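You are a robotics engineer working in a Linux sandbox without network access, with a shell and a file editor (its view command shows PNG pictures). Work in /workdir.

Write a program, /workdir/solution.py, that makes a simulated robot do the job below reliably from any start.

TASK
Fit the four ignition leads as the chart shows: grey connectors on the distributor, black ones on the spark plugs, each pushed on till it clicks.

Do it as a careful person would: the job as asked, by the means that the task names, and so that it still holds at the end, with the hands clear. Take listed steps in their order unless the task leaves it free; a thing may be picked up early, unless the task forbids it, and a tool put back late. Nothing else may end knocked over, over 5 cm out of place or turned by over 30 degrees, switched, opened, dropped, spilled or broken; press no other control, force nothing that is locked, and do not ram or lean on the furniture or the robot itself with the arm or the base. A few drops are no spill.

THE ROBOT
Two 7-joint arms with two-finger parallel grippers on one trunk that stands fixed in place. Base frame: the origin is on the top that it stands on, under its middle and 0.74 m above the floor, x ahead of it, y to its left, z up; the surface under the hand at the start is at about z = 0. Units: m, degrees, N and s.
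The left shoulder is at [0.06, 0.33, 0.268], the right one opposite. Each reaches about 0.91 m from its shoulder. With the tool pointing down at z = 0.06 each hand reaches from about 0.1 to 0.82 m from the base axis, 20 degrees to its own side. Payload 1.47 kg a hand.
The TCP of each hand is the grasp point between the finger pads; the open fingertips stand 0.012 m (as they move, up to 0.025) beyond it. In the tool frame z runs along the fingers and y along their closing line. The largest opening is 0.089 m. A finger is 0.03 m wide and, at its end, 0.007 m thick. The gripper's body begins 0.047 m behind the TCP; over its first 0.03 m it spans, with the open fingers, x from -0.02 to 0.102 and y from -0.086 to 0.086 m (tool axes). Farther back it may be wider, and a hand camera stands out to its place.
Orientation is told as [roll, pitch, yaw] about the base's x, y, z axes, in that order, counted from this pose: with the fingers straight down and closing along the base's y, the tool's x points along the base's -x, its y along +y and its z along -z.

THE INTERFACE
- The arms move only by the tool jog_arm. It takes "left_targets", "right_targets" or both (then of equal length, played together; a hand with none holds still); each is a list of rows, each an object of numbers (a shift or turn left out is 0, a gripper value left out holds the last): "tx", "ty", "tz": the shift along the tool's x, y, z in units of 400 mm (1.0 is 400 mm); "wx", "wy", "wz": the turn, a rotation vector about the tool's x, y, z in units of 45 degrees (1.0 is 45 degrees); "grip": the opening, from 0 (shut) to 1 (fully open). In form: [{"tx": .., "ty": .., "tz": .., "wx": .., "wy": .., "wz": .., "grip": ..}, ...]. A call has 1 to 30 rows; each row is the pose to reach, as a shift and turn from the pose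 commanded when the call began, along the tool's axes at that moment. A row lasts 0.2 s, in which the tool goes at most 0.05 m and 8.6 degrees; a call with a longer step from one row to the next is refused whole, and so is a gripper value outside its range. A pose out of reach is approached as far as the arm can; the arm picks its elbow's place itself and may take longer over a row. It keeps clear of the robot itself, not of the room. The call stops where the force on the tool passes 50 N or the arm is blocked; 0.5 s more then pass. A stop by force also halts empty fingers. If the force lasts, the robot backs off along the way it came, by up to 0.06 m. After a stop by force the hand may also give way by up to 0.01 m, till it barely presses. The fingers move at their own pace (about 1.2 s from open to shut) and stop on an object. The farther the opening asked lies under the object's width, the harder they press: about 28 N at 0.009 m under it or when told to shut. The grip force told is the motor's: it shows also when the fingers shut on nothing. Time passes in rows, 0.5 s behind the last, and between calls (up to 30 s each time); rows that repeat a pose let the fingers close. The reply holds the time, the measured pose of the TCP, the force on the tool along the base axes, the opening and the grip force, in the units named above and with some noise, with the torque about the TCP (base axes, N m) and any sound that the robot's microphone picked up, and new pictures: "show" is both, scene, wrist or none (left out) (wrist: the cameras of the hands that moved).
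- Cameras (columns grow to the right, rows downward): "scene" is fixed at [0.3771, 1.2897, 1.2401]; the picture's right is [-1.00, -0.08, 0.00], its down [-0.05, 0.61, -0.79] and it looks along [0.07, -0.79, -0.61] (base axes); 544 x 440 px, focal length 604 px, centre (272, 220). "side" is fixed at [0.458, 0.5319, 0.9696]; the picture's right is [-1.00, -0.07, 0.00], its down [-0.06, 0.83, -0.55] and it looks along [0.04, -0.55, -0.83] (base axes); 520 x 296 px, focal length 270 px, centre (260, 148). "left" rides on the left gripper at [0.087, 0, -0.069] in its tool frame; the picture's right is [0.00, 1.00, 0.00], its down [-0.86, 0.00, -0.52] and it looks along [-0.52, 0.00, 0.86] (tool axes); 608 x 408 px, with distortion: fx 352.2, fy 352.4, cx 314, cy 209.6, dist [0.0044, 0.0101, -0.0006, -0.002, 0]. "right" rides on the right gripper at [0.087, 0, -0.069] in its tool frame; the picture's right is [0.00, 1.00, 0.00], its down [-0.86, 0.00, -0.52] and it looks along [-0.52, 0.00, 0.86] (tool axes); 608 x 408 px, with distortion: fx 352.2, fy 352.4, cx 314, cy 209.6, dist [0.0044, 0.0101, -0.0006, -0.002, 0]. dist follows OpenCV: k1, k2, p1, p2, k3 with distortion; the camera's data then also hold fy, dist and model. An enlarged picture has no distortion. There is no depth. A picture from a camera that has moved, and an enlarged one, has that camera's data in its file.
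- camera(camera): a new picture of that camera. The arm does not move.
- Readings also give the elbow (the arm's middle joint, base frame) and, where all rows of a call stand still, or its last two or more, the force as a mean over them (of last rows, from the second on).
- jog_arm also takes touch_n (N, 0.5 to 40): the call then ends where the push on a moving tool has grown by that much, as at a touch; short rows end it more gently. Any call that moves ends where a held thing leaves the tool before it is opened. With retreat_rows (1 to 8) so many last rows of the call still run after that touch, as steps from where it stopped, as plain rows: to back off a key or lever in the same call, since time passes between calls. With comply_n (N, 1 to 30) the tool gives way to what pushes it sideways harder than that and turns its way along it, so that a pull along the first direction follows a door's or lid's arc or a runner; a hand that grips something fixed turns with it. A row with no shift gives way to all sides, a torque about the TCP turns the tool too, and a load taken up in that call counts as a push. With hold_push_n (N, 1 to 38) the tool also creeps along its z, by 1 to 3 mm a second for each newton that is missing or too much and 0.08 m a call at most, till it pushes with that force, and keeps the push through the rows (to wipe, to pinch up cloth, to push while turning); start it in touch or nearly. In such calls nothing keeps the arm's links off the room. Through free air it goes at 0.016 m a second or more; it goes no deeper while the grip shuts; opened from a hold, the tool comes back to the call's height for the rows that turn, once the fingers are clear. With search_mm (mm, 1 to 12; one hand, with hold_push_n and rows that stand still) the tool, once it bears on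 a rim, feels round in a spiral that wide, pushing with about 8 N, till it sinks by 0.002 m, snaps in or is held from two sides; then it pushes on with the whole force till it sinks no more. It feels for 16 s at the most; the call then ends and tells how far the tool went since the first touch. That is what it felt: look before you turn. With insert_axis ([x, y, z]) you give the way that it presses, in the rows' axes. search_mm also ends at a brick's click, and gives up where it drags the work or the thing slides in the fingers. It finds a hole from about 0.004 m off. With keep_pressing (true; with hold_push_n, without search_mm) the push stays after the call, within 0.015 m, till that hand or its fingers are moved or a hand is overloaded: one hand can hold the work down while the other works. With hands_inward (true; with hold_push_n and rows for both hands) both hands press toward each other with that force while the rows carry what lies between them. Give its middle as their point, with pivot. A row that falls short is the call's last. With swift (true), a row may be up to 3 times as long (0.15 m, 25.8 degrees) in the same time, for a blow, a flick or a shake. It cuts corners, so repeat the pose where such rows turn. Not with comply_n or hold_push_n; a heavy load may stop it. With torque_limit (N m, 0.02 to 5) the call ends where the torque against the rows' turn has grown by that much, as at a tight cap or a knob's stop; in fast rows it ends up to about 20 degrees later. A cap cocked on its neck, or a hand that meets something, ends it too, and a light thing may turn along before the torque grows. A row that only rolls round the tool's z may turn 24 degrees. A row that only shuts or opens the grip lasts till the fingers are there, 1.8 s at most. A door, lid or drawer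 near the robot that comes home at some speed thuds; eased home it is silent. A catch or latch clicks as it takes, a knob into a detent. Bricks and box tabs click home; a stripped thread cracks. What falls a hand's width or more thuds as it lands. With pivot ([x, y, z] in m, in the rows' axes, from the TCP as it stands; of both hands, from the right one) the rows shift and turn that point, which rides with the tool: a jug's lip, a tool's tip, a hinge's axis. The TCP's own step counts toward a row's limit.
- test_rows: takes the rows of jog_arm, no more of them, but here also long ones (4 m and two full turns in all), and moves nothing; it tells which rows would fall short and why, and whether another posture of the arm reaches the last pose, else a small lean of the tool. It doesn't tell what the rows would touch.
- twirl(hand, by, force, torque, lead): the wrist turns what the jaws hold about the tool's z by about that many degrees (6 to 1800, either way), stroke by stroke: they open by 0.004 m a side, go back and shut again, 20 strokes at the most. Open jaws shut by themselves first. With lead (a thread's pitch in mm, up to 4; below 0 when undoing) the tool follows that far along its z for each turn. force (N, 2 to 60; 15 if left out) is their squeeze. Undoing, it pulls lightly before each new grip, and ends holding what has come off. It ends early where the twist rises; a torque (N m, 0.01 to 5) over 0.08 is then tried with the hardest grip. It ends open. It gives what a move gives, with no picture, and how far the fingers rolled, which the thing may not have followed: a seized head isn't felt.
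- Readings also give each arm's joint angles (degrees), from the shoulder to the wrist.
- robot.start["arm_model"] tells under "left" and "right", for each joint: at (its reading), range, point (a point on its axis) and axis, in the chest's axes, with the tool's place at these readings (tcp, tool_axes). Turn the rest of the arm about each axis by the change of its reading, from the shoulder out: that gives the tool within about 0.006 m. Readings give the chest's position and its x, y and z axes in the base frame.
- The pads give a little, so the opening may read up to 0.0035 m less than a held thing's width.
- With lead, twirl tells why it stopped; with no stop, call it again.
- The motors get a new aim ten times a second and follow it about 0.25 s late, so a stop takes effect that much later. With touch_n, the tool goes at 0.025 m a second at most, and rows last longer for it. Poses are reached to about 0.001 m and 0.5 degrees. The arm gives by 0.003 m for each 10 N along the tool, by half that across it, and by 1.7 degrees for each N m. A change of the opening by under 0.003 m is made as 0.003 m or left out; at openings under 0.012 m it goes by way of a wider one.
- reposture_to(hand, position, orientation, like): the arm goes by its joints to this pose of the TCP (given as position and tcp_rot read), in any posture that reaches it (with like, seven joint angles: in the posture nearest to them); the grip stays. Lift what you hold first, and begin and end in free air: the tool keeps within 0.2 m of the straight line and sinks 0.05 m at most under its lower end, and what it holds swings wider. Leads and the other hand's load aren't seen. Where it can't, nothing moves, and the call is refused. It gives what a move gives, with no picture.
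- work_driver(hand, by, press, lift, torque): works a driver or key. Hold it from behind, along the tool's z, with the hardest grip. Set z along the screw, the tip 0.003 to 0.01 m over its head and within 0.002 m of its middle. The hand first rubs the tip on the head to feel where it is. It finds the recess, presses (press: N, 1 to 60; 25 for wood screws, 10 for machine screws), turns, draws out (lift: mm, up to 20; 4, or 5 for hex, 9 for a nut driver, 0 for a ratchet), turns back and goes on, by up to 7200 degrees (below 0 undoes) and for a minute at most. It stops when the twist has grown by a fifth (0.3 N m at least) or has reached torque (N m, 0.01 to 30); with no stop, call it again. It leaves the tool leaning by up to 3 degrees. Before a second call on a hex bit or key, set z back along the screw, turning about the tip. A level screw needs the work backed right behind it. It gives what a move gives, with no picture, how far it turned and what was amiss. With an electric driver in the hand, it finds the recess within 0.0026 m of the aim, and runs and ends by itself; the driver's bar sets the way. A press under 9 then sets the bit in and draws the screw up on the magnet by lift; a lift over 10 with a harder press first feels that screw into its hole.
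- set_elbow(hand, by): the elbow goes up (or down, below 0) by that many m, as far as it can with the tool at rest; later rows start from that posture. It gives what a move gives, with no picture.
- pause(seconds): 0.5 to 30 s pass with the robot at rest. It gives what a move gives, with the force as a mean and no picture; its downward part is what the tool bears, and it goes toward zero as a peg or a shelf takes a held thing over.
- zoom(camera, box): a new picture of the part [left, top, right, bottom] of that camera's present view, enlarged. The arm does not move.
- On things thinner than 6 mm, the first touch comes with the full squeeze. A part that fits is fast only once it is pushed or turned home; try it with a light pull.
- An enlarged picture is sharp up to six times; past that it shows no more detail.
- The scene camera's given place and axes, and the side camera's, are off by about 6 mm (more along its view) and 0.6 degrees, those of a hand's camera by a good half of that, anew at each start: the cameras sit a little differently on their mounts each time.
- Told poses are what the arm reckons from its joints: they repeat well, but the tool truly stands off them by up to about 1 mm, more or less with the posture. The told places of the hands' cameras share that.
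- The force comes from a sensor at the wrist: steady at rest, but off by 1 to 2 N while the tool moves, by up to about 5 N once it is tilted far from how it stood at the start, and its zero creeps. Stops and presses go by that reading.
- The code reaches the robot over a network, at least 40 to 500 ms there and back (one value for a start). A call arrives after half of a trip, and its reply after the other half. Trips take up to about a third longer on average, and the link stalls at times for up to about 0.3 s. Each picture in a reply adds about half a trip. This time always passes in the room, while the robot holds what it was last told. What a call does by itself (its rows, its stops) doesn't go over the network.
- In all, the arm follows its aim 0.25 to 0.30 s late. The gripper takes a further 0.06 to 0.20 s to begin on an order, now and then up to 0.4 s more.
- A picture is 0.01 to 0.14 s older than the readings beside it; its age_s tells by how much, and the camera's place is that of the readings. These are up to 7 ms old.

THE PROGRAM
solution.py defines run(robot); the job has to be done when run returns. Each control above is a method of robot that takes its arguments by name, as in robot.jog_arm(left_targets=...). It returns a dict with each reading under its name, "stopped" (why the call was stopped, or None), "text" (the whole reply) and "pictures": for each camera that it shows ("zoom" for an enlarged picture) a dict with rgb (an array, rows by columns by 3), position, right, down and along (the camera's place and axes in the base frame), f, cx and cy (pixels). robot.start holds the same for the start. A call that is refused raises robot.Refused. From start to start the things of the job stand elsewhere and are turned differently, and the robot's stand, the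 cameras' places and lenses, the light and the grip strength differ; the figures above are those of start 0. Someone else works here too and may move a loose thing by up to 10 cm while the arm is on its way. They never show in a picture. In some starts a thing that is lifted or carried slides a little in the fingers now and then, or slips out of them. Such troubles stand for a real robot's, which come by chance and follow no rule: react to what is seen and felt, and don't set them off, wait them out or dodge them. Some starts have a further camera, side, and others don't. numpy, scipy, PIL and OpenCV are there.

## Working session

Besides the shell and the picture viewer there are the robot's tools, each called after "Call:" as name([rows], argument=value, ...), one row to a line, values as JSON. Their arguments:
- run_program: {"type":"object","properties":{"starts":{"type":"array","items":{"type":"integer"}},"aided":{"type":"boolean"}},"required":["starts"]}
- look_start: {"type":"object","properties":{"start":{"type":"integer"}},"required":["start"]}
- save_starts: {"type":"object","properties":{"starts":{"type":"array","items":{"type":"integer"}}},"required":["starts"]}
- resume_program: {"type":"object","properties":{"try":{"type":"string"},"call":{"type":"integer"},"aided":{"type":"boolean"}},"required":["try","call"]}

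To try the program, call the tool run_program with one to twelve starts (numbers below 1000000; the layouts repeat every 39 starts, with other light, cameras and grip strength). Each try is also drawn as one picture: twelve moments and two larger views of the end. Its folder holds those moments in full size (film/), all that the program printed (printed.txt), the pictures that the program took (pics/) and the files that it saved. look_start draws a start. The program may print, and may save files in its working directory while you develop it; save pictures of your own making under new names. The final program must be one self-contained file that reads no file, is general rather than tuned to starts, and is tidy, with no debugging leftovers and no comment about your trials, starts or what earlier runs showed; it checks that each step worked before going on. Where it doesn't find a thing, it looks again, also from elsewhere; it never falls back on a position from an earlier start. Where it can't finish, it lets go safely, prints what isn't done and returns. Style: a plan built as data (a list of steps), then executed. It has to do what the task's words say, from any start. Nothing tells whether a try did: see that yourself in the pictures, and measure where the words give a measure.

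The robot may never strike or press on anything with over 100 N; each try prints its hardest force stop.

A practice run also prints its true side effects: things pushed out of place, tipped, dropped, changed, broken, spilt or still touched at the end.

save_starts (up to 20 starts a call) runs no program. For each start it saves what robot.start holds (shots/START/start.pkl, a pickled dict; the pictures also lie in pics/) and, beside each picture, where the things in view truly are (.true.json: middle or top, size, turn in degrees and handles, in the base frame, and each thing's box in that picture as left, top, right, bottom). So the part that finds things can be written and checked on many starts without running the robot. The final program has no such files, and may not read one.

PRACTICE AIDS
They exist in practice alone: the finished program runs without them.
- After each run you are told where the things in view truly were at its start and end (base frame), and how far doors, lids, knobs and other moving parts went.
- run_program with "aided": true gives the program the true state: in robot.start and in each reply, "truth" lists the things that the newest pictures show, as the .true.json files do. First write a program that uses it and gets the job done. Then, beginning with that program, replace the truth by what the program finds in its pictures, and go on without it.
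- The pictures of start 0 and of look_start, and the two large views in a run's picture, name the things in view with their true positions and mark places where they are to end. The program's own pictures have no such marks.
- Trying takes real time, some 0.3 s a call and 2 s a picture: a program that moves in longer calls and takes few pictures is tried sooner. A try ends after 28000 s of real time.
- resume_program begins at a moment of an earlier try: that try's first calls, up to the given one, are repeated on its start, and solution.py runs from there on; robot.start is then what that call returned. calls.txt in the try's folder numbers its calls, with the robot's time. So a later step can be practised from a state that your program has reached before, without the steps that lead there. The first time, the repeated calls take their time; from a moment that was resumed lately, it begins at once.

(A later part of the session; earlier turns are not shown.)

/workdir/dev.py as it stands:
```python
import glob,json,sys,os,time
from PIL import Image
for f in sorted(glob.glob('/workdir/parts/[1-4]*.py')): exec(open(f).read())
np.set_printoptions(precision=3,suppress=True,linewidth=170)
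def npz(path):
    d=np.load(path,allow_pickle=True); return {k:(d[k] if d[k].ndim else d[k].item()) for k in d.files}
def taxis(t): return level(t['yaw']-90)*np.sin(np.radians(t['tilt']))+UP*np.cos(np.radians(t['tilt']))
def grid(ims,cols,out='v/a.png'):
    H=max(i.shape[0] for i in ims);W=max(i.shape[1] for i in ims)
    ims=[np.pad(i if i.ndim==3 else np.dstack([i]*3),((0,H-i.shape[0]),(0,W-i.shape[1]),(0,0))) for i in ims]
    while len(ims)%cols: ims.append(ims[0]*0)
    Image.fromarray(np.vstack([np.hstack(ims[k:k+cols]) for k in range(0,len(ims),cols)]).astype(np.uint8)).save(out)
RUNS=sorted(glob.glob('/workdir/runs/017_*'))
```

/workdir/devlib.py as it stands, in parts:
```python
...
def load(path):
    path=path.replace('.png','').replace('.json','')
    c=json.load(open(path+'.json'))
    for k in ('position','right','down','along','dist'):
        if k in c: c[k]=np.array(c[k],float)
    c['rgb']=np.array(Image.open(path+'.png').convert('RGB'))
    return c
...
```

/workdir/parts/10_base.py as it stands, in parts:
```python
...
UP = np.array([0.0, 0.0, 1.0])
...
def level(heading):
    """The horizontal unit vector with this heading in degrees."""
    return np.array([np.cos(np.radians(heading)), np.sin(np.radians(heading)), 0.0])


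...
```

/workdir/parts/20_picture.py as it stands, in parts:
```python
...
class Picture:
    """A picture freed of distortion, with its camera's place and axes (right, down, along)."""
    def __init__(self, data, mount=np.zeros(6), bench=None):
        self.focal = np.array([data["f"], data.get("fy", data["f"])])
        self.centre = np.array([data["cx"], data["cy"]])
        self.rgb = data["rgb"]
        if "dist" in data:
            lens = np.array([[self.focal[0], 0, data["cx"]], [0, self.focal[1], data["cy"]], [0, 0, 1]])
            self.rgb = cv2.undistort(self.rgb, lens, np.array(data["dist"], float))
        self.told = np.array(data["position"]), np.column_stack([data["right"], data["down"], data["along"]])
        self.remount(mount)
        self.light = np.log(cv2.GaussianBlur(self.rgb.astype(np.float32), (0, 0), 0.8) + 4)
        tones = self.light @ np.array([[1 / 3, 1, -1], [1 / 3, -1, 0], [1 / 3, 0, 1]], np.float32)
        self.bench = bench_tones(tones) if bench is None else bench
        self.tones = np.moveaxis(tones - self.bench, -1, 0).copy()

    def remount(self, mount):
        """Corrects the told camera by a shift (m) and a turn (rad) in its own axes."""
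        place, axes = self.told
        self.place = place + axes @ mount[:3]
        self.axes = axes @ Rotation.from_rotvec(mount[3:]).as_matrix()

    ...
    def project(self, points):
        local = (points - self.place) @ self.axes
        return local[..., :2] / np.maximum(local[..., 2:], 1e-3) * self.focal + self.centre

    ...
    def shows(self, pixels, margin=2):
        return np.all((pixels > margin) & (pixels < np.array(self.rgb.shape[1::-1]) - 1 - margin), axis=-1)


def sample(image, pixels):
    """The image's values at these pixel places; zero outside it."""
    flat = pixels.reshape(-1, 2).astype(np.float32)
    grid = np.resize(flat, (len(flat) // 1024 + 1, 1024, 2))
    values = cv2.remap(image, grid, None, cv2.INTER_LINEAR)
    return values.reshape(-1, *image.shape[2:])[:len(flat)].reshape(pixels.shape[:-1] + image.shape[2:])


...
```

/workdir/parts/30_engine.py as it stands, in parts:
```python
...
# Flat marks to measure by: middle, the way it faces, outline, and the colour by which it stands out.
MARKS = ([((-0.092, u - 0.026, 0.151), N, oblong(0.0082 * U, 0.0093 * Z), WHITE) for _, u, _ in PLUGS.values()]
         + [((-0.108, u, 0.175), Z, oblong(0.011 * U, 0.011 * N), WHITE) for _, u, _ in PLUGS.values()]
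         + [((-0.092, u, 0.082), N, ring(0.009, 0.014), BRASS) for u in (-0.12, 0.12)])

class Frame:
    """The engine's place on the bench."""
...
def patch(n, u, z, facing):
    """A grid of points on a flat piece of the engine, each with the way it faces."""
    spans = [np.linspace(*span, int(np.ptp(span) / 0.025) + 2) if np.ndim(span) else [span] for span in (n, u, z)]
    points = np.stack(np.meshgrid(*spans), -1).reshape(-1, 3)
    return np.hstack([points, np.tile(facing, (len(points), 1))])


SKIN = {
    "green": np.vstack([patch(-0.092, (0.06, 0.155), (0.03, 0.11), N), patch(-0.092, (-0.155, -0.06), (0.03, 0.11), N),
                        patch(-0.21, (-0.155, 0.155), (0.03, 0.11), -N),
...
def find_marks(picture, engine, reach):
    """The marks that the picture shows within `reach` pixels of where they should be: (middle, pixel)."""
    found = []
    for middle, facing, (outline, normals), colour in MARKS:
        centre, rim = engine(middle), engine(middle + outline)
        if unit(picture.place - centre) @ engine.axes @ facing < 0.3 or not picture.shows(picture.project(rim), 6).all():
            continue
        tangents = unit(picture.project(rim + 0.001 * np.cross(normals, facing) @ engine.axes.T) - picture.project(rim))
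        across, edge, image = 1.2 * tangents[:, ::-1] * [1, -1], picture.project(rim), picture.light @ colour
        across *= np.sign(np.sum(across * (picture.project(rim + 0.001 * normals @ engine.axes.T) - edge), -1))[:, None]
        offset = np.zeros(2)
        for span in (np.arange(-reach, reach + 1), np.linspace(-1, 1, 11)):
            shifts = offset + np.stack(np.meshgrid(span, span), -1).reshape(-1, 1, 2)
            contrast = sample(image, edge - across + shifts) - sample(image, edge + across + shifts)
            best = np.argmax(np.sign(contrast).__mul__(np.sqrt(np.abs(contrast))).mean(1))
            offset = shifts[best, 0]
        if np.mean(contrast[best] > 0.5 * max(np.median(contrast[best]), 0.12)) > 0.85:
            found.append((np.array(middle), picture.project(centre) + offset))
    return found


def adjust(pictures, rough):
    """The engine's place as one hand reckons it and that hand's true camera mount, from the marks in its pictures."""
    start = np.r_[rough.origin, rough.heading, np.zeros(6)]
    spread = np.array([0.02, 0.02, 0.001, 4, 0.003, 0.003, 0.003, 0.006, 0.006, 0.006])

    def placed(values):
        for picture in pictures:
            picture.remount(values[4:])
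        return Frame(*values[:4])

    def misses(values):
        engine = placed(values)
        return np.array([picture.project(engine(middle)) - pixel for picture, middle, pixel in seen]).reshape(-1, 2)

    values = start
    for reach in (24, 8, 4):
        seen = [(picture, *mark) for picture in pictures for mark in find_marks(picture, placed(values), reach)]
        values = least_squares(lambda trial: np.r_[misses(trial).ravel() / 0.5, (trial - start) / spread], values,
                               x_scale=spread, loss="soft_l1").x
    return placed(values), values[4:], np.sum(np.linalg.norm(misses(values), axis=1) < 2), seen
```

View /workdir/v/a.png

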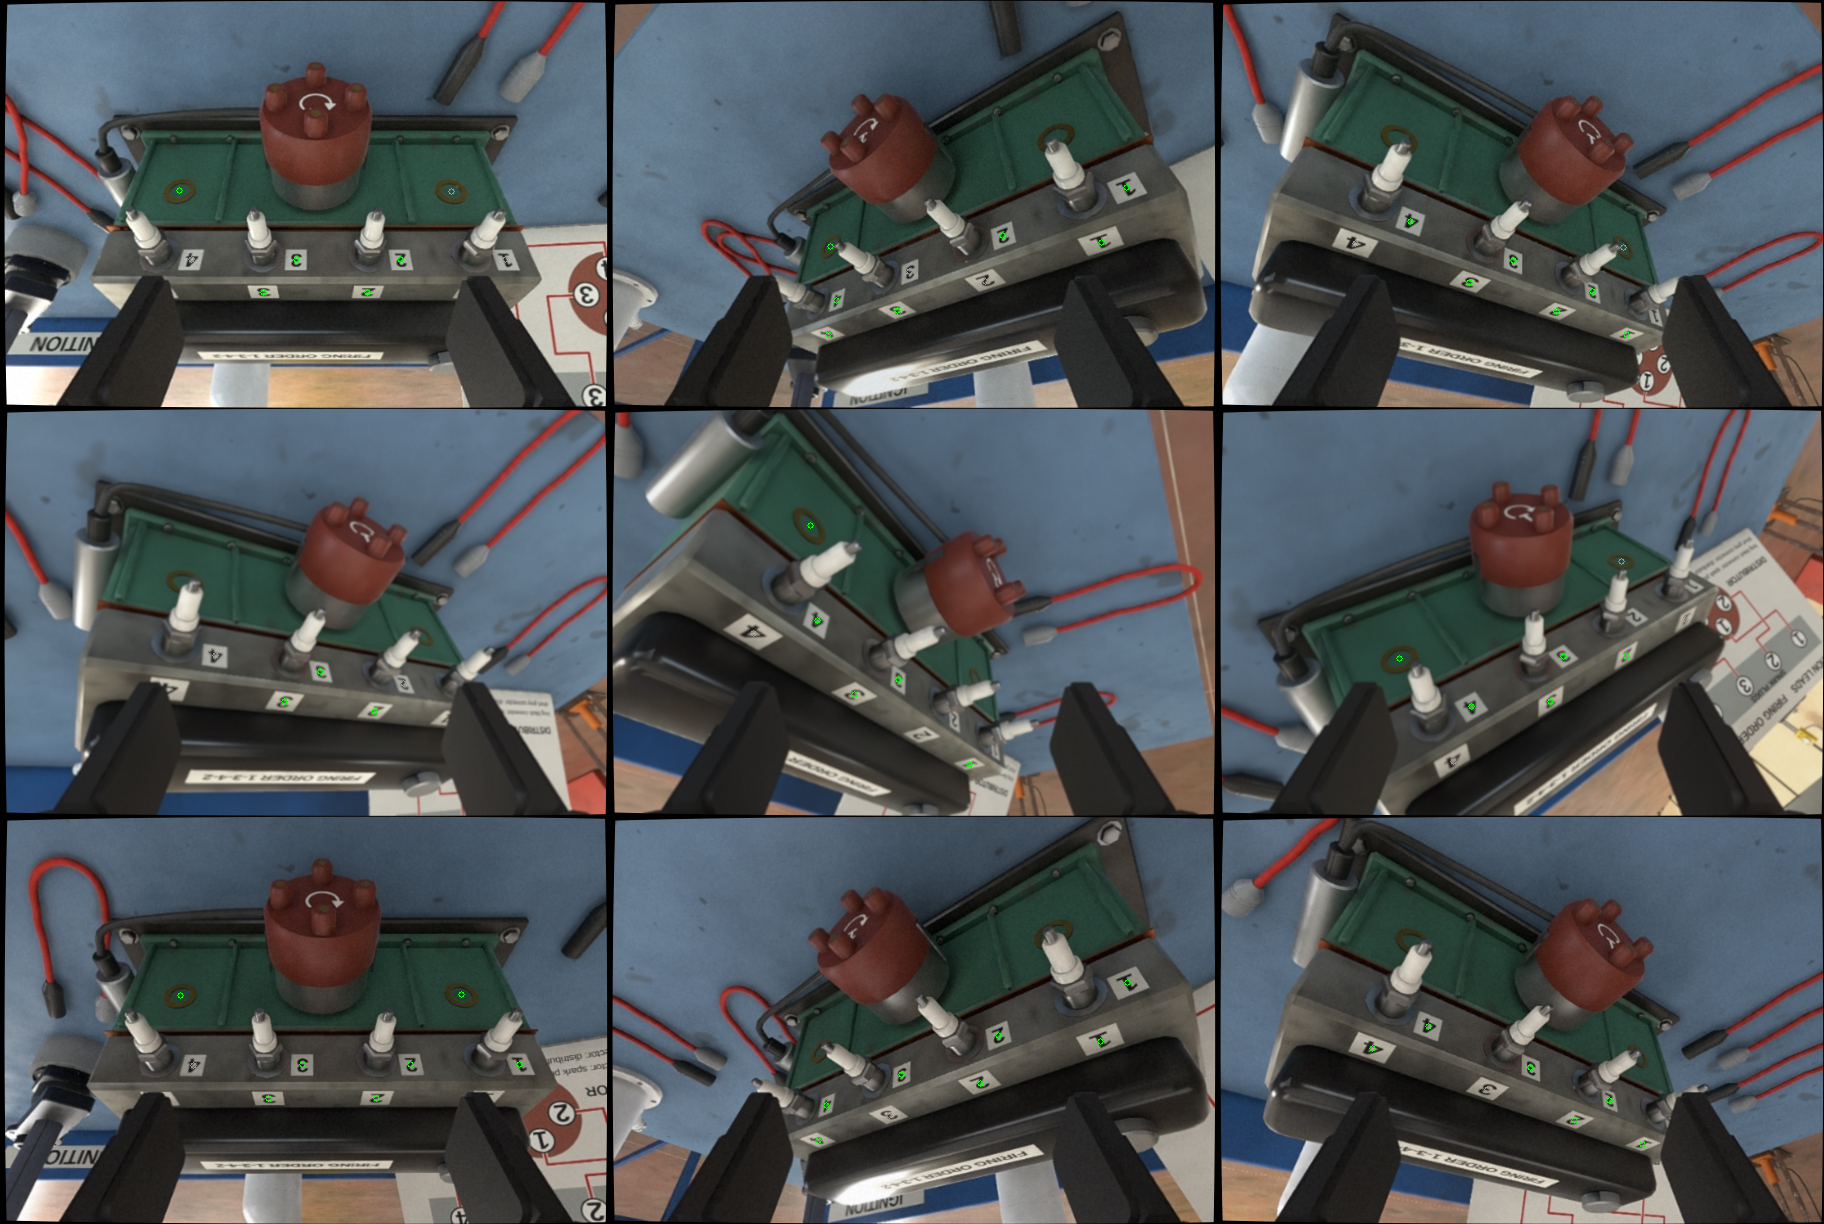

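```bash
cd /workdir && cat > t6.py <<'EOF'
from dev import *
import pickle
from scipy.sparse import lil_matrix
A=pickle.load(open('adj.pkl','rb')); keys=list(A)
M0=np.array([m[0] for m in MARKS])
PS={k:[Picture(npz(k[0]+f'/survey_{k[1]}{i}.npz')) for i in range(3)] for k in keys}
spread=np.array([1, 1, 0.001, 400, 0.003, 0.003, 0.003, 0.006, 0.006, 0.006])
def f(x,parts=False):
    M=M0+x[:M0.size].reshape(-1,3); out=[];pr=[]
    for j,k in enumerate(keys):
        v=x[M0.size+10*j:][:10]; e=Frame(*v[:4])
        for p in PS[k]: p.remount(v[4:])
        out.append(np.array([PS[k][i].project(e(M[np.argmin(np.linalg.norm(M0-mid,axis=1))]))-px for i,mid,px in A[k][1]]))
        pr.append((v/spread)[[2,4,5,6,7,8,9]])
    if parts: return out
    return np.r_[np.vstack(out).ravel()/0.4,np.ravel(pr),1e5*(M[:4,0].mean()+.092),1e5*M[4:8,1].mean(),1e5*(M[:4,0]@M[:4,1]-M[:4,0].mean()*M[:4,1].sum())*10]
x0=np.r_[np.zeros(M0.size),np.ravel([A[k][0] for k in keys])]
xs=np.r_[np.ones(M0.size)*.001,np.tile([.001,.001,.001,.2,.001,.001,.001,.003,.003,.003],len(keys))]
s=least_squares(f,x0,x_scale=xs,loss='soft_l1',max_nfev=25)
print((M0+s.x[:M0.size].reshape(-1,3))*1000)
R=f(s.x,True)
for j,k in enumerate(keys):
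    v=s.x[M0.size+10*j:][:10]; print(k[0][-2:],k[1][0],v[:3]*1000,round(v[3],2),v[4:7]*1000,np.degrees(v[7:]),R[j].std(0),np.abs(R[j]).max().round(1))
EOF
time python t6.py
```

```text
[[ -91.854 -145.806  153.93 ]
 [ -92.178  -65.474  153.745]
 [ -92.081   14.987  153.738]
 [ -91.885   95.548  153.798]
 [-110.604 -120.674  172.019]
 [-110.149  -40.246  172.205]
 [-109.916   40.21   172.346]
 [-109.844  120.71   172.287]
 [ -92.579 -120.731   83.543]
 [ -91.557  121.092   84.061]]
39 r [501.63  -63.516  -0.993] 45.09 [ 0.017 -1.117 -0.856] [ 0.234 -0.093 -0.037] [0.176 0.239] 0.5
39 l [501.076 -61.949  -0.466] 45.49 [ 0.55   0.263 -2.808] [ 0.097  0.083 -0.365] [0.152 0.192] 0.4
40 r [467.584 -98.294  -0.481] 45.41 [0.703 0.236 0.05 ] [-0.445  0.139  0.152] [0.171 0.141] 0.4
40 l [466.955 -98.869   0.698] 45.89 [-0.61   3.372  2.878] [ 0.11  -0.097 -0.523] [0.181 0.313] 1.0
41 r [467.361 -26.158  -0.227] 45.23 [ 1.546 -1.689  0.592] [-0.015 -0.287 -0.303] [0.217 0.184] 0.6
41 l [468.197 -27.197  -0.278] 45.73 [ 0.676  0.754 -3.706] [ 0.184 -0.008 -0.683] [0.208 0.205] 0.5
42 r [501.234 -60.743  -0.578] 45.24 [ 0.448 -0.598  6.044] [-0.025  0.154  0.057] [0.293 0.227] 0.6
42 l [502.875 -62.733  -1.086] 46.03 [ 4.67  -0.904 -0.069] [ 0.407 -0.008 -0.467] [0.167 0.206] 0.5
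43 r [ 359.584 -299.768   -0.279] 0.31 [ 0.662 -2.461  3.16 ] [-0.011  0.164  0.164] [0.185 0.184] 0.6
43 l [ 359.96  -297.202    0.176] 0.85 [-1.147 -4.227 -1.998] [-0.05   0.214 -0.372] [0.198 0.249] 0.8
44 r [465.577 -97.454  -0.328] 45.33 [-1.309 -2.874  5.794] [-0.242  0.022  0.102] [0.182 0.181] 0.5
44 l [467.519 -95.394  -0.147] 45.79 [ 3.379  1.165 -7.733] [-0.097  0.079 -0.262] [0.19  0.161] 0.4
45 r [ 361.58  -300.104   -0.793] 0.24 [-0.024 -1.781 -4.322] [-0.087 -0.068  0.032] [0.171 0.195] 0.7
45 l [ 361.87  -299.944    0.496] 0.7 [0.663 0.618 2.857] [-0.011  0.044 -0.521] [0.112 0.184] 0.3
46 r [466.13  -98.913  -0.44 ] 45.25 [1.355 2.282 3.032] [-0.448  0.027 -0.233] [0.124 0.138] 0.3
46 l [465.898 -97.154   0.429] 45.37 [-0.315  0.808 -2.022] [-0.024  0.124 -0.272] [0.176 0.26 ] 0.6
47 r [467.76  -99.506  -0.046] 44.79 [ 1.218 -1.235  7.146] [-0.029 -0.263 -0.124] [0.201 0.142] 0.5
47 l [465.682 -99.815  -0.013] 45.43 [ 2.843 -3.288  1.37 ] [ 0.024  0.347 -0.339] [0.147 0.184] 0.5
48 r [466.366 -28.666  -0.454] 44.99 [ 0.054 -1.289 -2.064] [-0.118  0.041  0.053] [0.266 0.186] 0.5
48 l [465.55  -26.413   0.942] 45.49 [0.112 3.839 2.07 ] [-0.167  0.011 -0.195] [0.12  0.203] 0.5
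49 r [467.386 -28.16   -0.48 ] 45.22 [2.987 1.339 1.524] [-0.521  0.373  0.316] [0.278 0.15 ] 0.6
49 l [464.874 -27.679   0.193] 45.91 [-0.867 -0.393  0.141] [ 0.202  0.062 -0.315] [0.153 0.162] 0.5
50 r [467.669 -98.19   -0.793] 45.28 [ 0.37  -2.424 -8.46 ] [-0.043  0.009  0.025] [0.149 0.142] 0.5
50 l [468.607 -98.773  -0.703] 45.74 [-0.844 -1.089 -9.168] [ 0.274 -0.04  -0.478] [0.127 0.221] 0.5
real	0m53.433s
user	0m55.310s
sys	0m0.581s
```

```bash
cd /workdir && ls runs/014_start1; tail -12 runs/014_start1/printed.txt; ls runs/014_start1/pics | tail -5; cat runs/014_start1/pics/358_scene*.json | head -c 2500
```

```text
calls.txt
film
film.png
pics
printed.txt
solution.py
  in hand left [-7.162 -0.185 20.259] 22.617395697718177 0.016
  PUSH [-1.5 -0.4 -0.5] 3.3:0,-0,0 6.8:0,-1,0 9.2:0,-0,0 12.4:0,-0,0 15.1:1,-1,-0 15.7:4,-0,0 16.2:6,-0,0 16.5:7,0,1 17.0:9,1,0 23.1:7,-0,-1 23.2:9,0,-0 23.5:12,3,1 24.0:14,0,-1 24.3:16,2,1 24.4:17,2,-0 24.7:19,1,-0 24.9:19,-0,-0 25.2:21,0,-1 25.3:23,3,1 30.4:20,-0,-0 SNAP None
  pushed L [16.9, 37.6, 32.9, 94.3, 13.5, 26.3, 67.5] R [55.9, 33.8, -77.6, 80.6, 33.1, 90.9, -63.1] t 478.6
  retreat True True
       short grey connector [0.007 0.028 0.075] 0.0 90
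       long black connector [-0.036  0.039  0.15 ] 0.0 90
       short grey connector [0.006 0.    0.047] 0.0 90
       long black connector [-0.038  0.119  0.15 ] 0.0 90
       short grey connector [ 0.007 -0.029  0.075] -1.0 89
       long black connector [-0.036 -0.041  0.15 ] 0.0 90
       short grey connector [ 0.007 -0.001  0.103] -1.0 90
       long black connector [-0.036 -0.121  0.15 ] 0.0 90
351_left.png
357_zoom.json
357_zoom.png
358_scene.json
358_scene.png
{"position": [1.3318, -0.3477, 0.7202], "right": [0.1144, 0.9934, 0.0], "down": [0.5366, -0.0618, -0.8416], "along": [-0.8361, 0.0963, -0.5401], "f": 424.7, "cx": 272.0, "cy": 220.0, "age_s": 0.046}
```

```bash
cd /workdir && cat > t6.py <<'EOF'
from dev import *
import pickle
A=pickle.load(open('adj.pkl','rb')); keys=list(A)
M0=np.array([m[0] for m in MARKS])
PS={k:[Picture(npz(k[0]+f'/survey_{k[1]}{i}.npz')) for i in range(3)] for k in keys}
def snap(v):
    h=round(v[3]/45)*45; n=np.round((v[:3]@level(h)-.0145)/.05)*.05+.0145; u=np.round(v[:3]@level(h+90)/.05)*.05
    return np.r_[n*level(h)+u*level(h+90),h]
TR={k:snap(A[k][0]) for k in keys}
spread=np.array([.0005,.0005,0.0005,.1, 0.002, 0.002, 0.004, 0.004, 0.004, 0.004])
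def f(x,parts=False):
    M=M0+x[:M0.size].reshape(-1,3); out=[];pr=[]
    for j,k in enumerate(keys):
        d=x[M0.size+10*j:][:10]; v=d+np.r_[TR[k],np.zeros(6)]; e=Frame(*v[:4])
        for p in PS[k]: p.remount(v[4:])
        out.append(np.array([PS[k][i].project(e(M[np.argmin(np.linalg.norm(M0-mid,axis=1))]))-px for i,mid,px in A[k][1]]))
        pr.append(d/spread)
    if parts: return out
    return np.r_[np.vstack(out).ravel()/0.3,np.ravel(pr)]
x0=np.zeros(M0.size+10*len(keys))
xs=np.r_[np.ones(M0.size)*.001,np.tile(spread,len(keys))]
s=least_squares(f,x0,x_scale=xs,max_nfev=6)
print((M0+s.x[:M0.size].reshape(-1,3))*1000)
R=f(s.x,True)
for j,k in enumerate(keys):
    v=s.x[M0.size+10*j:][:10]; print(k[0][-2:],k[1][0],v[:3]*1000,round(v[3],2),v[4:7]*1000,np.degrees(v[7:]),R[j].std(0),np.abs(R[j]).max().round(1))
EOF
time python t6.py
```

```text
[[ -95.719 -145.754  154.033]
 [ -95.835  -65.375  154.008]
 [ -96.025   15.064  153.834]
 [ -96.052   95.528  153.801]
 [-113.914 -120.542  172.395]
 [-113.869  -40.154  172.355]
 [-113.958   40.248  172.315]
 [-114.121  120.596  172.161]
 [ -95.6   -120.656   84.265]
 [ -95.71   120.712   84.212]]
39 r [-0.644 -0.475 -0.3  ] -0.03 [-0.637 -0.376 -1.201] [0.259 0.054 0.009] [0.133 0.252] 0.5
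39 l [-0.905  0.726 -0.262] -0.06 [ 0.305  0.557 -2.398] [ 0.111  0.164 -0.031] [0.107 0.169] 0.3
40 r [ 0.795 -0.13  -0.03 ] 0.06 [ 0.722  0.849 -0.125] [-0.416  0.141  0.34 ] [0.126 0.158] 0.4
40 l [ 0.371 -1.105  0.898] 0.06 [-0.439  3.979  3.393] [ 0.194 -0.119  0.034] [0.103 0.249] 0.9
41 r [0.545 1.28  0.137] -0.01 [ 1.394 -1.105  0.403] [ 0.014 -0.226 -0.195] [0.17 0.16] 0.5
41 l [ 1.621  0.107 -0.021] 0.03 [ 0.86   1.427 -3.595] [ 0.262 -0.028 -0.201] [0.162 0.172] 0.5
42 r [-0.761  1.88   0.013] -0.08 [0.415 0.261 5.788] [0.03  0.222 0.211] [0.277 0.272] 0.6
42 l [ 0.916 -0.303 -0.743] 0.09 [ 4.891 -1.099  0.418] [ 0.291 -0.066  0.091] [0.201 0.156] 0.6
43 r [-0.965 -0.21   0.154] 0.03 [ 0.478 -2.041  2.992] [-0.013  0.212  0.297] [0.201 0.183] 0.6
43 l [-0.822  1.537  0.085] -0.05 [-0.721 -3.831 -1.111] [-0.018  0.164  0.191] [0.173 0.21 ] 0.6
44 r [-0.958  0.485  0.062] -0.04 [-1.106 -1.805  5.625] [-0.102  0.038  0.306] [0.122 0.162] 0.4
44 l [ 0.876  1.754 -0.581] -0.02 [ 3.602  1.144 -6.507] [-0.131  0.014  0.247] [0.212 0.136] 0.4
45 r [ 0.913 -0.452 -0.175] 0.04 [-0.305 -1.208 -4.623] [-0.1    0.002  0.128] [0.126 0.207] 0.7
45 l [ 0.852 -0.954  0.09 ] 0.04 [0.742 0.675 3.761] [-0.013  0.012 -0.098] [0.109 0.166] 0.3
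46 r [-0.614 -0.669 -0.092] -0.02 [0.995 2.836 2.88 ] [-0.41   0.119 -0.091] [0.113 0.128] 0.3
46 l [-0.827  0.61   0.037] -0.09 [-0.796  0.739 -1.031] [-0.044  0.229 -0.014] [0.158 0.233] 0.5
47 r [ 0.351 -0.808  0.209] -0.01 [-0.438 -0.857  7.063] [-0.019  0.063 -0.28 ] [0.14  0.142] 0.4
47 l [-0.886 -1.256  0.484] -0.02 [ 2.509 -2.931  1.233] [ 0.044  0.46  -0.081] [0.19  0.112] 0.5
48 r [-0.636 -0.84   0.035] -0.06 [-0.851 -0.519 -2.283] [-0.048  0.237  0.055] [0.242 0.181] 0.5
48 l [-1.186  0.341  0.313] -0.03 [-0.218  3.306  3.478] [-0.267  0.07   0.072] [0.136 0.175] 0.4
49 r [ 0.469 -0.531 -0.052] 0.02 [2.629 2.036 1.336] [-0.484  0.443  0.398] [0.209 0.156] 0.4
49 l [-1.221 -0.54   0.074] 0.04 [-0.137 -0.088  0.518] [ 0.241 -0.056  0.268] [0.119 0.152] 0.3
50 r [ 0.775  0.101 -0.104] 0.04 [ 0.002 -1.652 -8.782] [-0.021  0.088  0.14 ] [0.131 0.156] 0.4
50 l [ 1.88  -0.553 -0.232] 0.06 [-0.839 -0.847 -9.092] [ 0.259 -0.032 -0.043] [0.131 0.194] 0.5
real	0m16.831s
user	0m17.227s
sys	0m0.507s
```

```bash
cd /workdir && python - <<'EOF'
s=open('t6.py').read()
s=s.replace("M=M0+x[:M0.size].reshape(-1,3); out","M=MM(x); out").replace("print((M0+s.x[:M0.size].reshape(-1,3))*1000)","print(MM(s.x)*1000)")
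s=s.replace("def f(x,parts","def MM(x):\n    d=x[:9].reshape(3,3)*[[1,1,1],[1,0,1],[1,0,1]]\n    return M0+np.repeat(d,[4,4,2],0)\ndef f(x,parts").replace("M0.size","9")
open('t6b.py','w').write(s)
EOF
python t6b.py
```

```text
[[ -95.903 -145.022  153.67 ]
 [ -95.903  -65.022  153.67 ]
 [ -95.903   14.978  153.67 ]
 [ -95.903   94.978  153.67 ]
 [-113.834 -120.     171.969]
 [-113.834  -40.     171.969]
 [-113.834   40.     171.969]
 [-113.834  120.     171.969]
 [ -95.588 -120.      84.416]
 [ -95.588  120.      84.416]]
39 r [-0.7   -0.471 -0.273] -0.03 [-0.442 -0.318  0.336] [0.259 0.01  0.003] [0.143 0.251] 0.6
39 l [-1.01   0.862 -0.295] -0.07 [ 0.362  0.648 -0.853] [ 0.132  0.139 -0.021] [0.131 0.164] 0.3
40 r [ 0.73  -0.096 -0.01 ] 0.06 [0.925 0.875 1.42 ] [-0.418  0.096  0.337] [0.155 0.17 ] 0.5
40 l [ 0.256 -0.955  0.864] 0.06 [-0.36   4.046  4.946] [ 0.209 -0.147  0.042] [0.108 0.237] 0.9
41 r [0.575 1.249 0.162] -0.0 [ 1.611 -1.094  1.944] [ 0.008 -0.273 -0.203] [0.167 0.176] 0.5
41 l [ 1.607  0.198 -0.024] 0.03 [ 0.915  1.494 -2.057] [ 0.275 -0.049 -0.2  ] [0.193 0.166] 0.4
42 r [-0.8    1.92   0.037] -0.08 [0.607 0.341 7.3  ] [0.036 0.179 0.208] [0.278 0.264] 0.6
42 l [ 0.814 -0.157 -0.836] 0.09 [ 4.97  -1.007  2.005] [ 0.312 -0.095  0.101] [0.228 0.147] 0.7
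43 r [-0.926 -0.206  0.174] 0.04 [ 0.613 -1.979  4.533] [-0.01   0.181  0.289] [0.209 0.2  ] 0.6
43 l [-0.745  1.672  0.068] -0.05 [-0.703 -3.752  0.439] [-0.006  0.146  0.194] [0.211 0.197] 0.7
44 r [-1.038  0.452  0.085] -0.04 [-0.87  -1.722  7.14 ] [-0.096 -0.017  0.303] [0.127 0.142] 0.3
44 l [ 0.751  1.862 -0.616] -0.02 [ 3.675  1.192 -4.946] [-0.116 -0.014  0.256] [0.232 0.127] 0.4
45 r [ 0.89  -0.462 -0.154] 0.04 [-0.156 -1.157 -3.058] [-0.097 -0.031  0.121] [0.121 0.207] 0.7
45 l [ 0.882 -0.851  0.089] 0.04 [0.797 0.738 5.274] [-0.    -0.009 -0.094] [0.15  0.156] 0.3
46 r [-0.656 -0.705 -0.067] -0.01 [1.219 2.846 4.401] [-0.414  0.067 -0.096] [0.134 0.145] 0.4
46 l [-0.907  0.718  0.041] -0.09 [-0.748  0.833  0.488] [-0.023  0.208 -0.004] [0.172 0.216] 0.5
47 r [ 0.385 -0.848  0.246] -0.01 [-0.238 -0.823  8.548] [-0.022  0.019 -0.29 ] [0.155 0.158] 0.5
47 l [-0.909 -1.171  0.495] -0.02 [ 2.5   -2.844  2.739] [ 0.056  0.445 -0.08 ] [0.21  0.099] 0.6
48 r [-0.776 -0.884  0.06 ] -0.05 [-0.603 -0.477 -0.73 ] [-0.052  0.18   0.051] [0.252 0.195] 0.4
48 l [-1.371  0.425  0.264] -0.04 [-0.14   3.354  5.008] [-0.248  0.039  0.086] [0.167 0.169] 0.5
49 r [ 0.574 -0.627 -0.009] 0.04 [2.753 1.989 2.863] [-0.5    0.406  0.389] [0.207 0.166] 0.5
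49 l [-1.167 -0.52   0.062] 0.05 [-0.076 -0.048  1.967] [ 0.253 -0.085  0.26 ] [0.119 0.154] 0.4
50 r [ 0.734  0.119 -0.083] 0.05 [ 0.203 -1.616 -7.211] [-0.024  0.045  0.134] [0.131 0.158] 0.4
50 l [ 1.82  -0.415 -0.28 ] 0.06 [-0.727 -0.726 -7.506] [ 0.285 -0.06  -0.034] [0.132 0.187] 0.5
```

```bash
cd /workdir
python - <<'EOF'
s=open('/workdir/parts/30_engine.py').read()
s=s.replace("(-0.092, u - 0.026, 0.151)","(-0.096, u - 0.025, 0.1537)").replace("(-0.108, u, 0.175)","(-0.114, u, 0.172)").replace("(-0.092, u, 0.082)","(-0.0957, u, 0.0845)")
s=s.replace("patch(-0.092,","patch(-0.096,")
s=s.replace('''def adjust(pictures, rough):
    """The engine's place as one hand reckons it and that hand's true camera mount, from the marks in its pictures."""
    start = np.r_[rough.origin, rough.heading, np.zeros(6)]
    spread = np.array([0.02, 0.02, 0.001, 4, 0.003, 0.003, 0.003, 0.006, 0.006, 0.006])
''','''def adjust(pictures, rough, doubt):
    """The engine's place as one hand reckons it and that hand's true camera mount, from the marks in its pictures."""
    start = np.r_[rough.origin, rough.heading, np.zeros(6)]
    spread = np.array([doubt, doubt, 0.0007, 100 * doubt, 0.002, 0.002, 0.005, 0.004, 0.004, 0.004])
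''').replace("np.sign(contrast).__mul__(np.sqrt(np.abs(contrast))).mean(1)","np.mean(np.sign(contrast) * np.sqrt(np.abs(contrast)), 1)")
open('/workdir/parts/30_engine.py','w').write(s)
s=open('/workdir/parts/20_picture.py').read()
s=s.replace('''self.centre = np.array([data["cx"], data["cy"]])''','''self.centre = np.array([data["cx"], data["cy"]]) - 0.5''')
open('/workdir/parts/20_picture.py','w').write(s)
EOF
cat > t5.py <<'EOF'
from dev import *
import pickle
C=pickle.load(open('coarse.pkl','rb')); out={}; ims=[]
def snap(v):
    h=round(v[3]/45)*45; n=np.round((v[:3]@level(h)-.0145)/.05)*.05+.0145; u=np.round(v[:3]@level(h+90)/.05)*.05
    return np.r_[n*level(h)+u*level(h+90),h]
for r in RUNS:
  e=Frame(*C[r])
  for h,d in(('right',.02),('left',.001)):
    ps=[Picture(npz(r+f'/survey_{h}{k}.npz')) for k in range(3)]+[Picture(npz(r+f'/first_{h}.npz'))]
    e,m,n,seen=adjust(ps,e,d)
    res=np.array([p.project(e(mid))-px for p,mid,px in seen]); v=np.r_[e.origin,e.heading]; d=v-snap(v)
    print(r[-2:],h[0],e.axes.T@d[:3]*1000,round(d[3],2),m[:3]*1000,np.degrees(m[3:]),n,len(seen),res.std(0))
    out[r,h]=(v,m)
pickle.dump(out,open('cal.pkl','wb'))
EOF
python t5.py
cat > t7.py <<'EOF'
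from dev import *
import pickle
CAL=pickle.load(open('cal.pkl','rb')); ims={'grey':[],'black':[]}
for r in RUNS:
    log=json.load(open(r+'/log.json'))
    for nm in('over_right','over_left'):
        p=Picture(npz(r+f'/{nm}.npz'),CAL[r,'right'][1])
        for t in log[nm]['truth']:
            if 'conn' in t['name']:
                c=np.array(t['centre']);a=taxis(t);w=np.cross(a,UP)
                if not p.shows(p.project(c),40): continue
                S,W=np.meshgrid(np.arange(-.045,.06,.0005),np.arange(-.02,.02,.0005))
                ims[t['name'].split()[1]].append(sample(p.rgb,p.project(c+S[...,None]*a+W[...,None]*w)))
L=[]
for k in ims:
    m=cv2.resize(np.median(ims[k],0).astype(np.uint8),None,fx=4,fy=4,interpolation=cv2.INTER_CUBIC); m[:,40::80][::4]=(255,255,0); m[::40,::4]=(255,255,0); L.append(m)
grid(L,2,'v/b.png'); grid(ims['grey'][:40]+ims['black'][:40],8,'v/c.png')
grid([np.array(Image.open('v/b.png')),np.array(Image.open('v/c.png'))],1)
EOF
python t7.py
```

```text
39 r [-0.552  0.408  0.219] 0.2 [-1.717 -0.106  0.143] [ 0.305  0.216 -0.11 ] 29 29 [0.299 0.197]
39 l [ 0.283  1.679 -0.116] 0.14 [ 0.     0.617 -1.079] [ 0.205  0.152 -0.169] 27 27 [0.167 0.179]
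40 r [ 0.569 -0.492  0.231] 0.24 [0.513 1.063 1.14 ] [-0.347  0.127  0.237] 29 29 [0.182 0.175]
40 l [-0.469 -0.734  0.621] 0.2 [-0.593  4.352  4.972] [ 0.356 -0.187 -0.004] 27 27 [0.169 0.172]
41 r [1.384 0.839 0.108] 0.14 [ 0.685 -0.982  1.792] [ 0.116 -0.182 -0.261] 31 31 [0.382 0.193]
41 l [ 1.751 -0.829  0.236] 0.11 [ 0.641  1.409 -2.358] [ 0.338 -0.038 -0.255] 31 31 [0.173 0.164]
42 r [1.048 2.469 0.479] 0.28 [-0.705  0.388  6.947] [ 0.052  0.354 -0.034] 29 29 [0.239 0.268]
42 l [ 0.95  -0.345 -0.534] 0.23 [ 4.521 -1.323  1.719] [ 0.31  -0.079 -0.022] 29 29 [0.227 0.166]
43 r [-0.888 -0.071  0.337] 0.14 [ 0.458 -1.86   4.313] [0.05  0.14  0.246] 34 34 [0.195 0.159]
43 l [-0.525  2.037  0.228] 0.12 [-1.02  -3.828  0.073] [0.043 0.125 0.092] 26 26 [0.184 0.169]
44 r [-0.291  1.785  0.17 ] 0.26 [-2.373 -1.721  7.055] [-0.037  0.17   0.127] 27 27 [0.147 0.144]
44 l [ 2.241  1.354 -0.346] 0.24 [ 3.423  1.476 -5.605] [ 0.02  -0.046  0.077] 27 27 [0.151 0.173]
45 r [ 1.133 -0.837  0.133] -0.19 [ 0.723 -1.134 -3.268] [-0.062 -0.27   0.292] 33 33 [0.105 0.147]
45 l [ 1.039 -1.075  0.294] -0.12 [0.725 0.852 5.398] [ 0.062 -0.053  0.008] 26 26 [0.182 0.152]
46 r [-0.85   0.417  0.023] 0.24 [0.007 3.047 4.257] [-0.314  0.23  -0.235] 29 29 [0.173 0.163]
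46 l [0.01  1.573 0.006] 0.14 [-1.174  0.734  0.261] [ 0.028  0.211 -0.121] 29 29 [0.15  0.216]
47 r [-0.183 -0.993  0.616] 0.03 [-0.2   -0.62   8.255] [ 0.034 -0.024 -0.304] 30 30 [0.153 0.187]
47 l [-1.404 -0.317  0.485] -0.06 [ 2.889 -3.018  2.749] [ 0.089  0.291 -0.061] 31 31 [0.172 0.136]
48 r [-1.054  0.029  0.577] 0.1 [-1.224 -0.079 -1.132] [ 0.011  0.262 -0.04 ] 27 27 [0.274 0.174]
48 l [-0.399  1.552  0.382] 0.09 [-0.648  3.228  4.798] [-0.209  0.071 -0.   ] 29 29 [0.109 0.174]
49 r [-0.133 -0.463 -0.28 ] 0.31 [0.977 1.944 3.019] [-0.393  0.684  0.219] 31 31 [0.244 0.17 ]
49 l [-1.305  0.524 -0.301] 0.16 [-0.022 -0.594  2.389] [ 0.235 -0.206  0.153] 30 30 [0.187 0.162]
50 r [ 0.726 -0.328 -0.041] 0.14 [-0.087 -1.4   -7.411] [0.084 0.028 0.079] 30 30 [0.149 0.147]
50 l [ 1.247 -1.443 -0.104] 0.14 [-1.063 -1.208 -7.6  ] [ 0.246 -0.069 -0.117] 29 29 [0.127 0.163]
```

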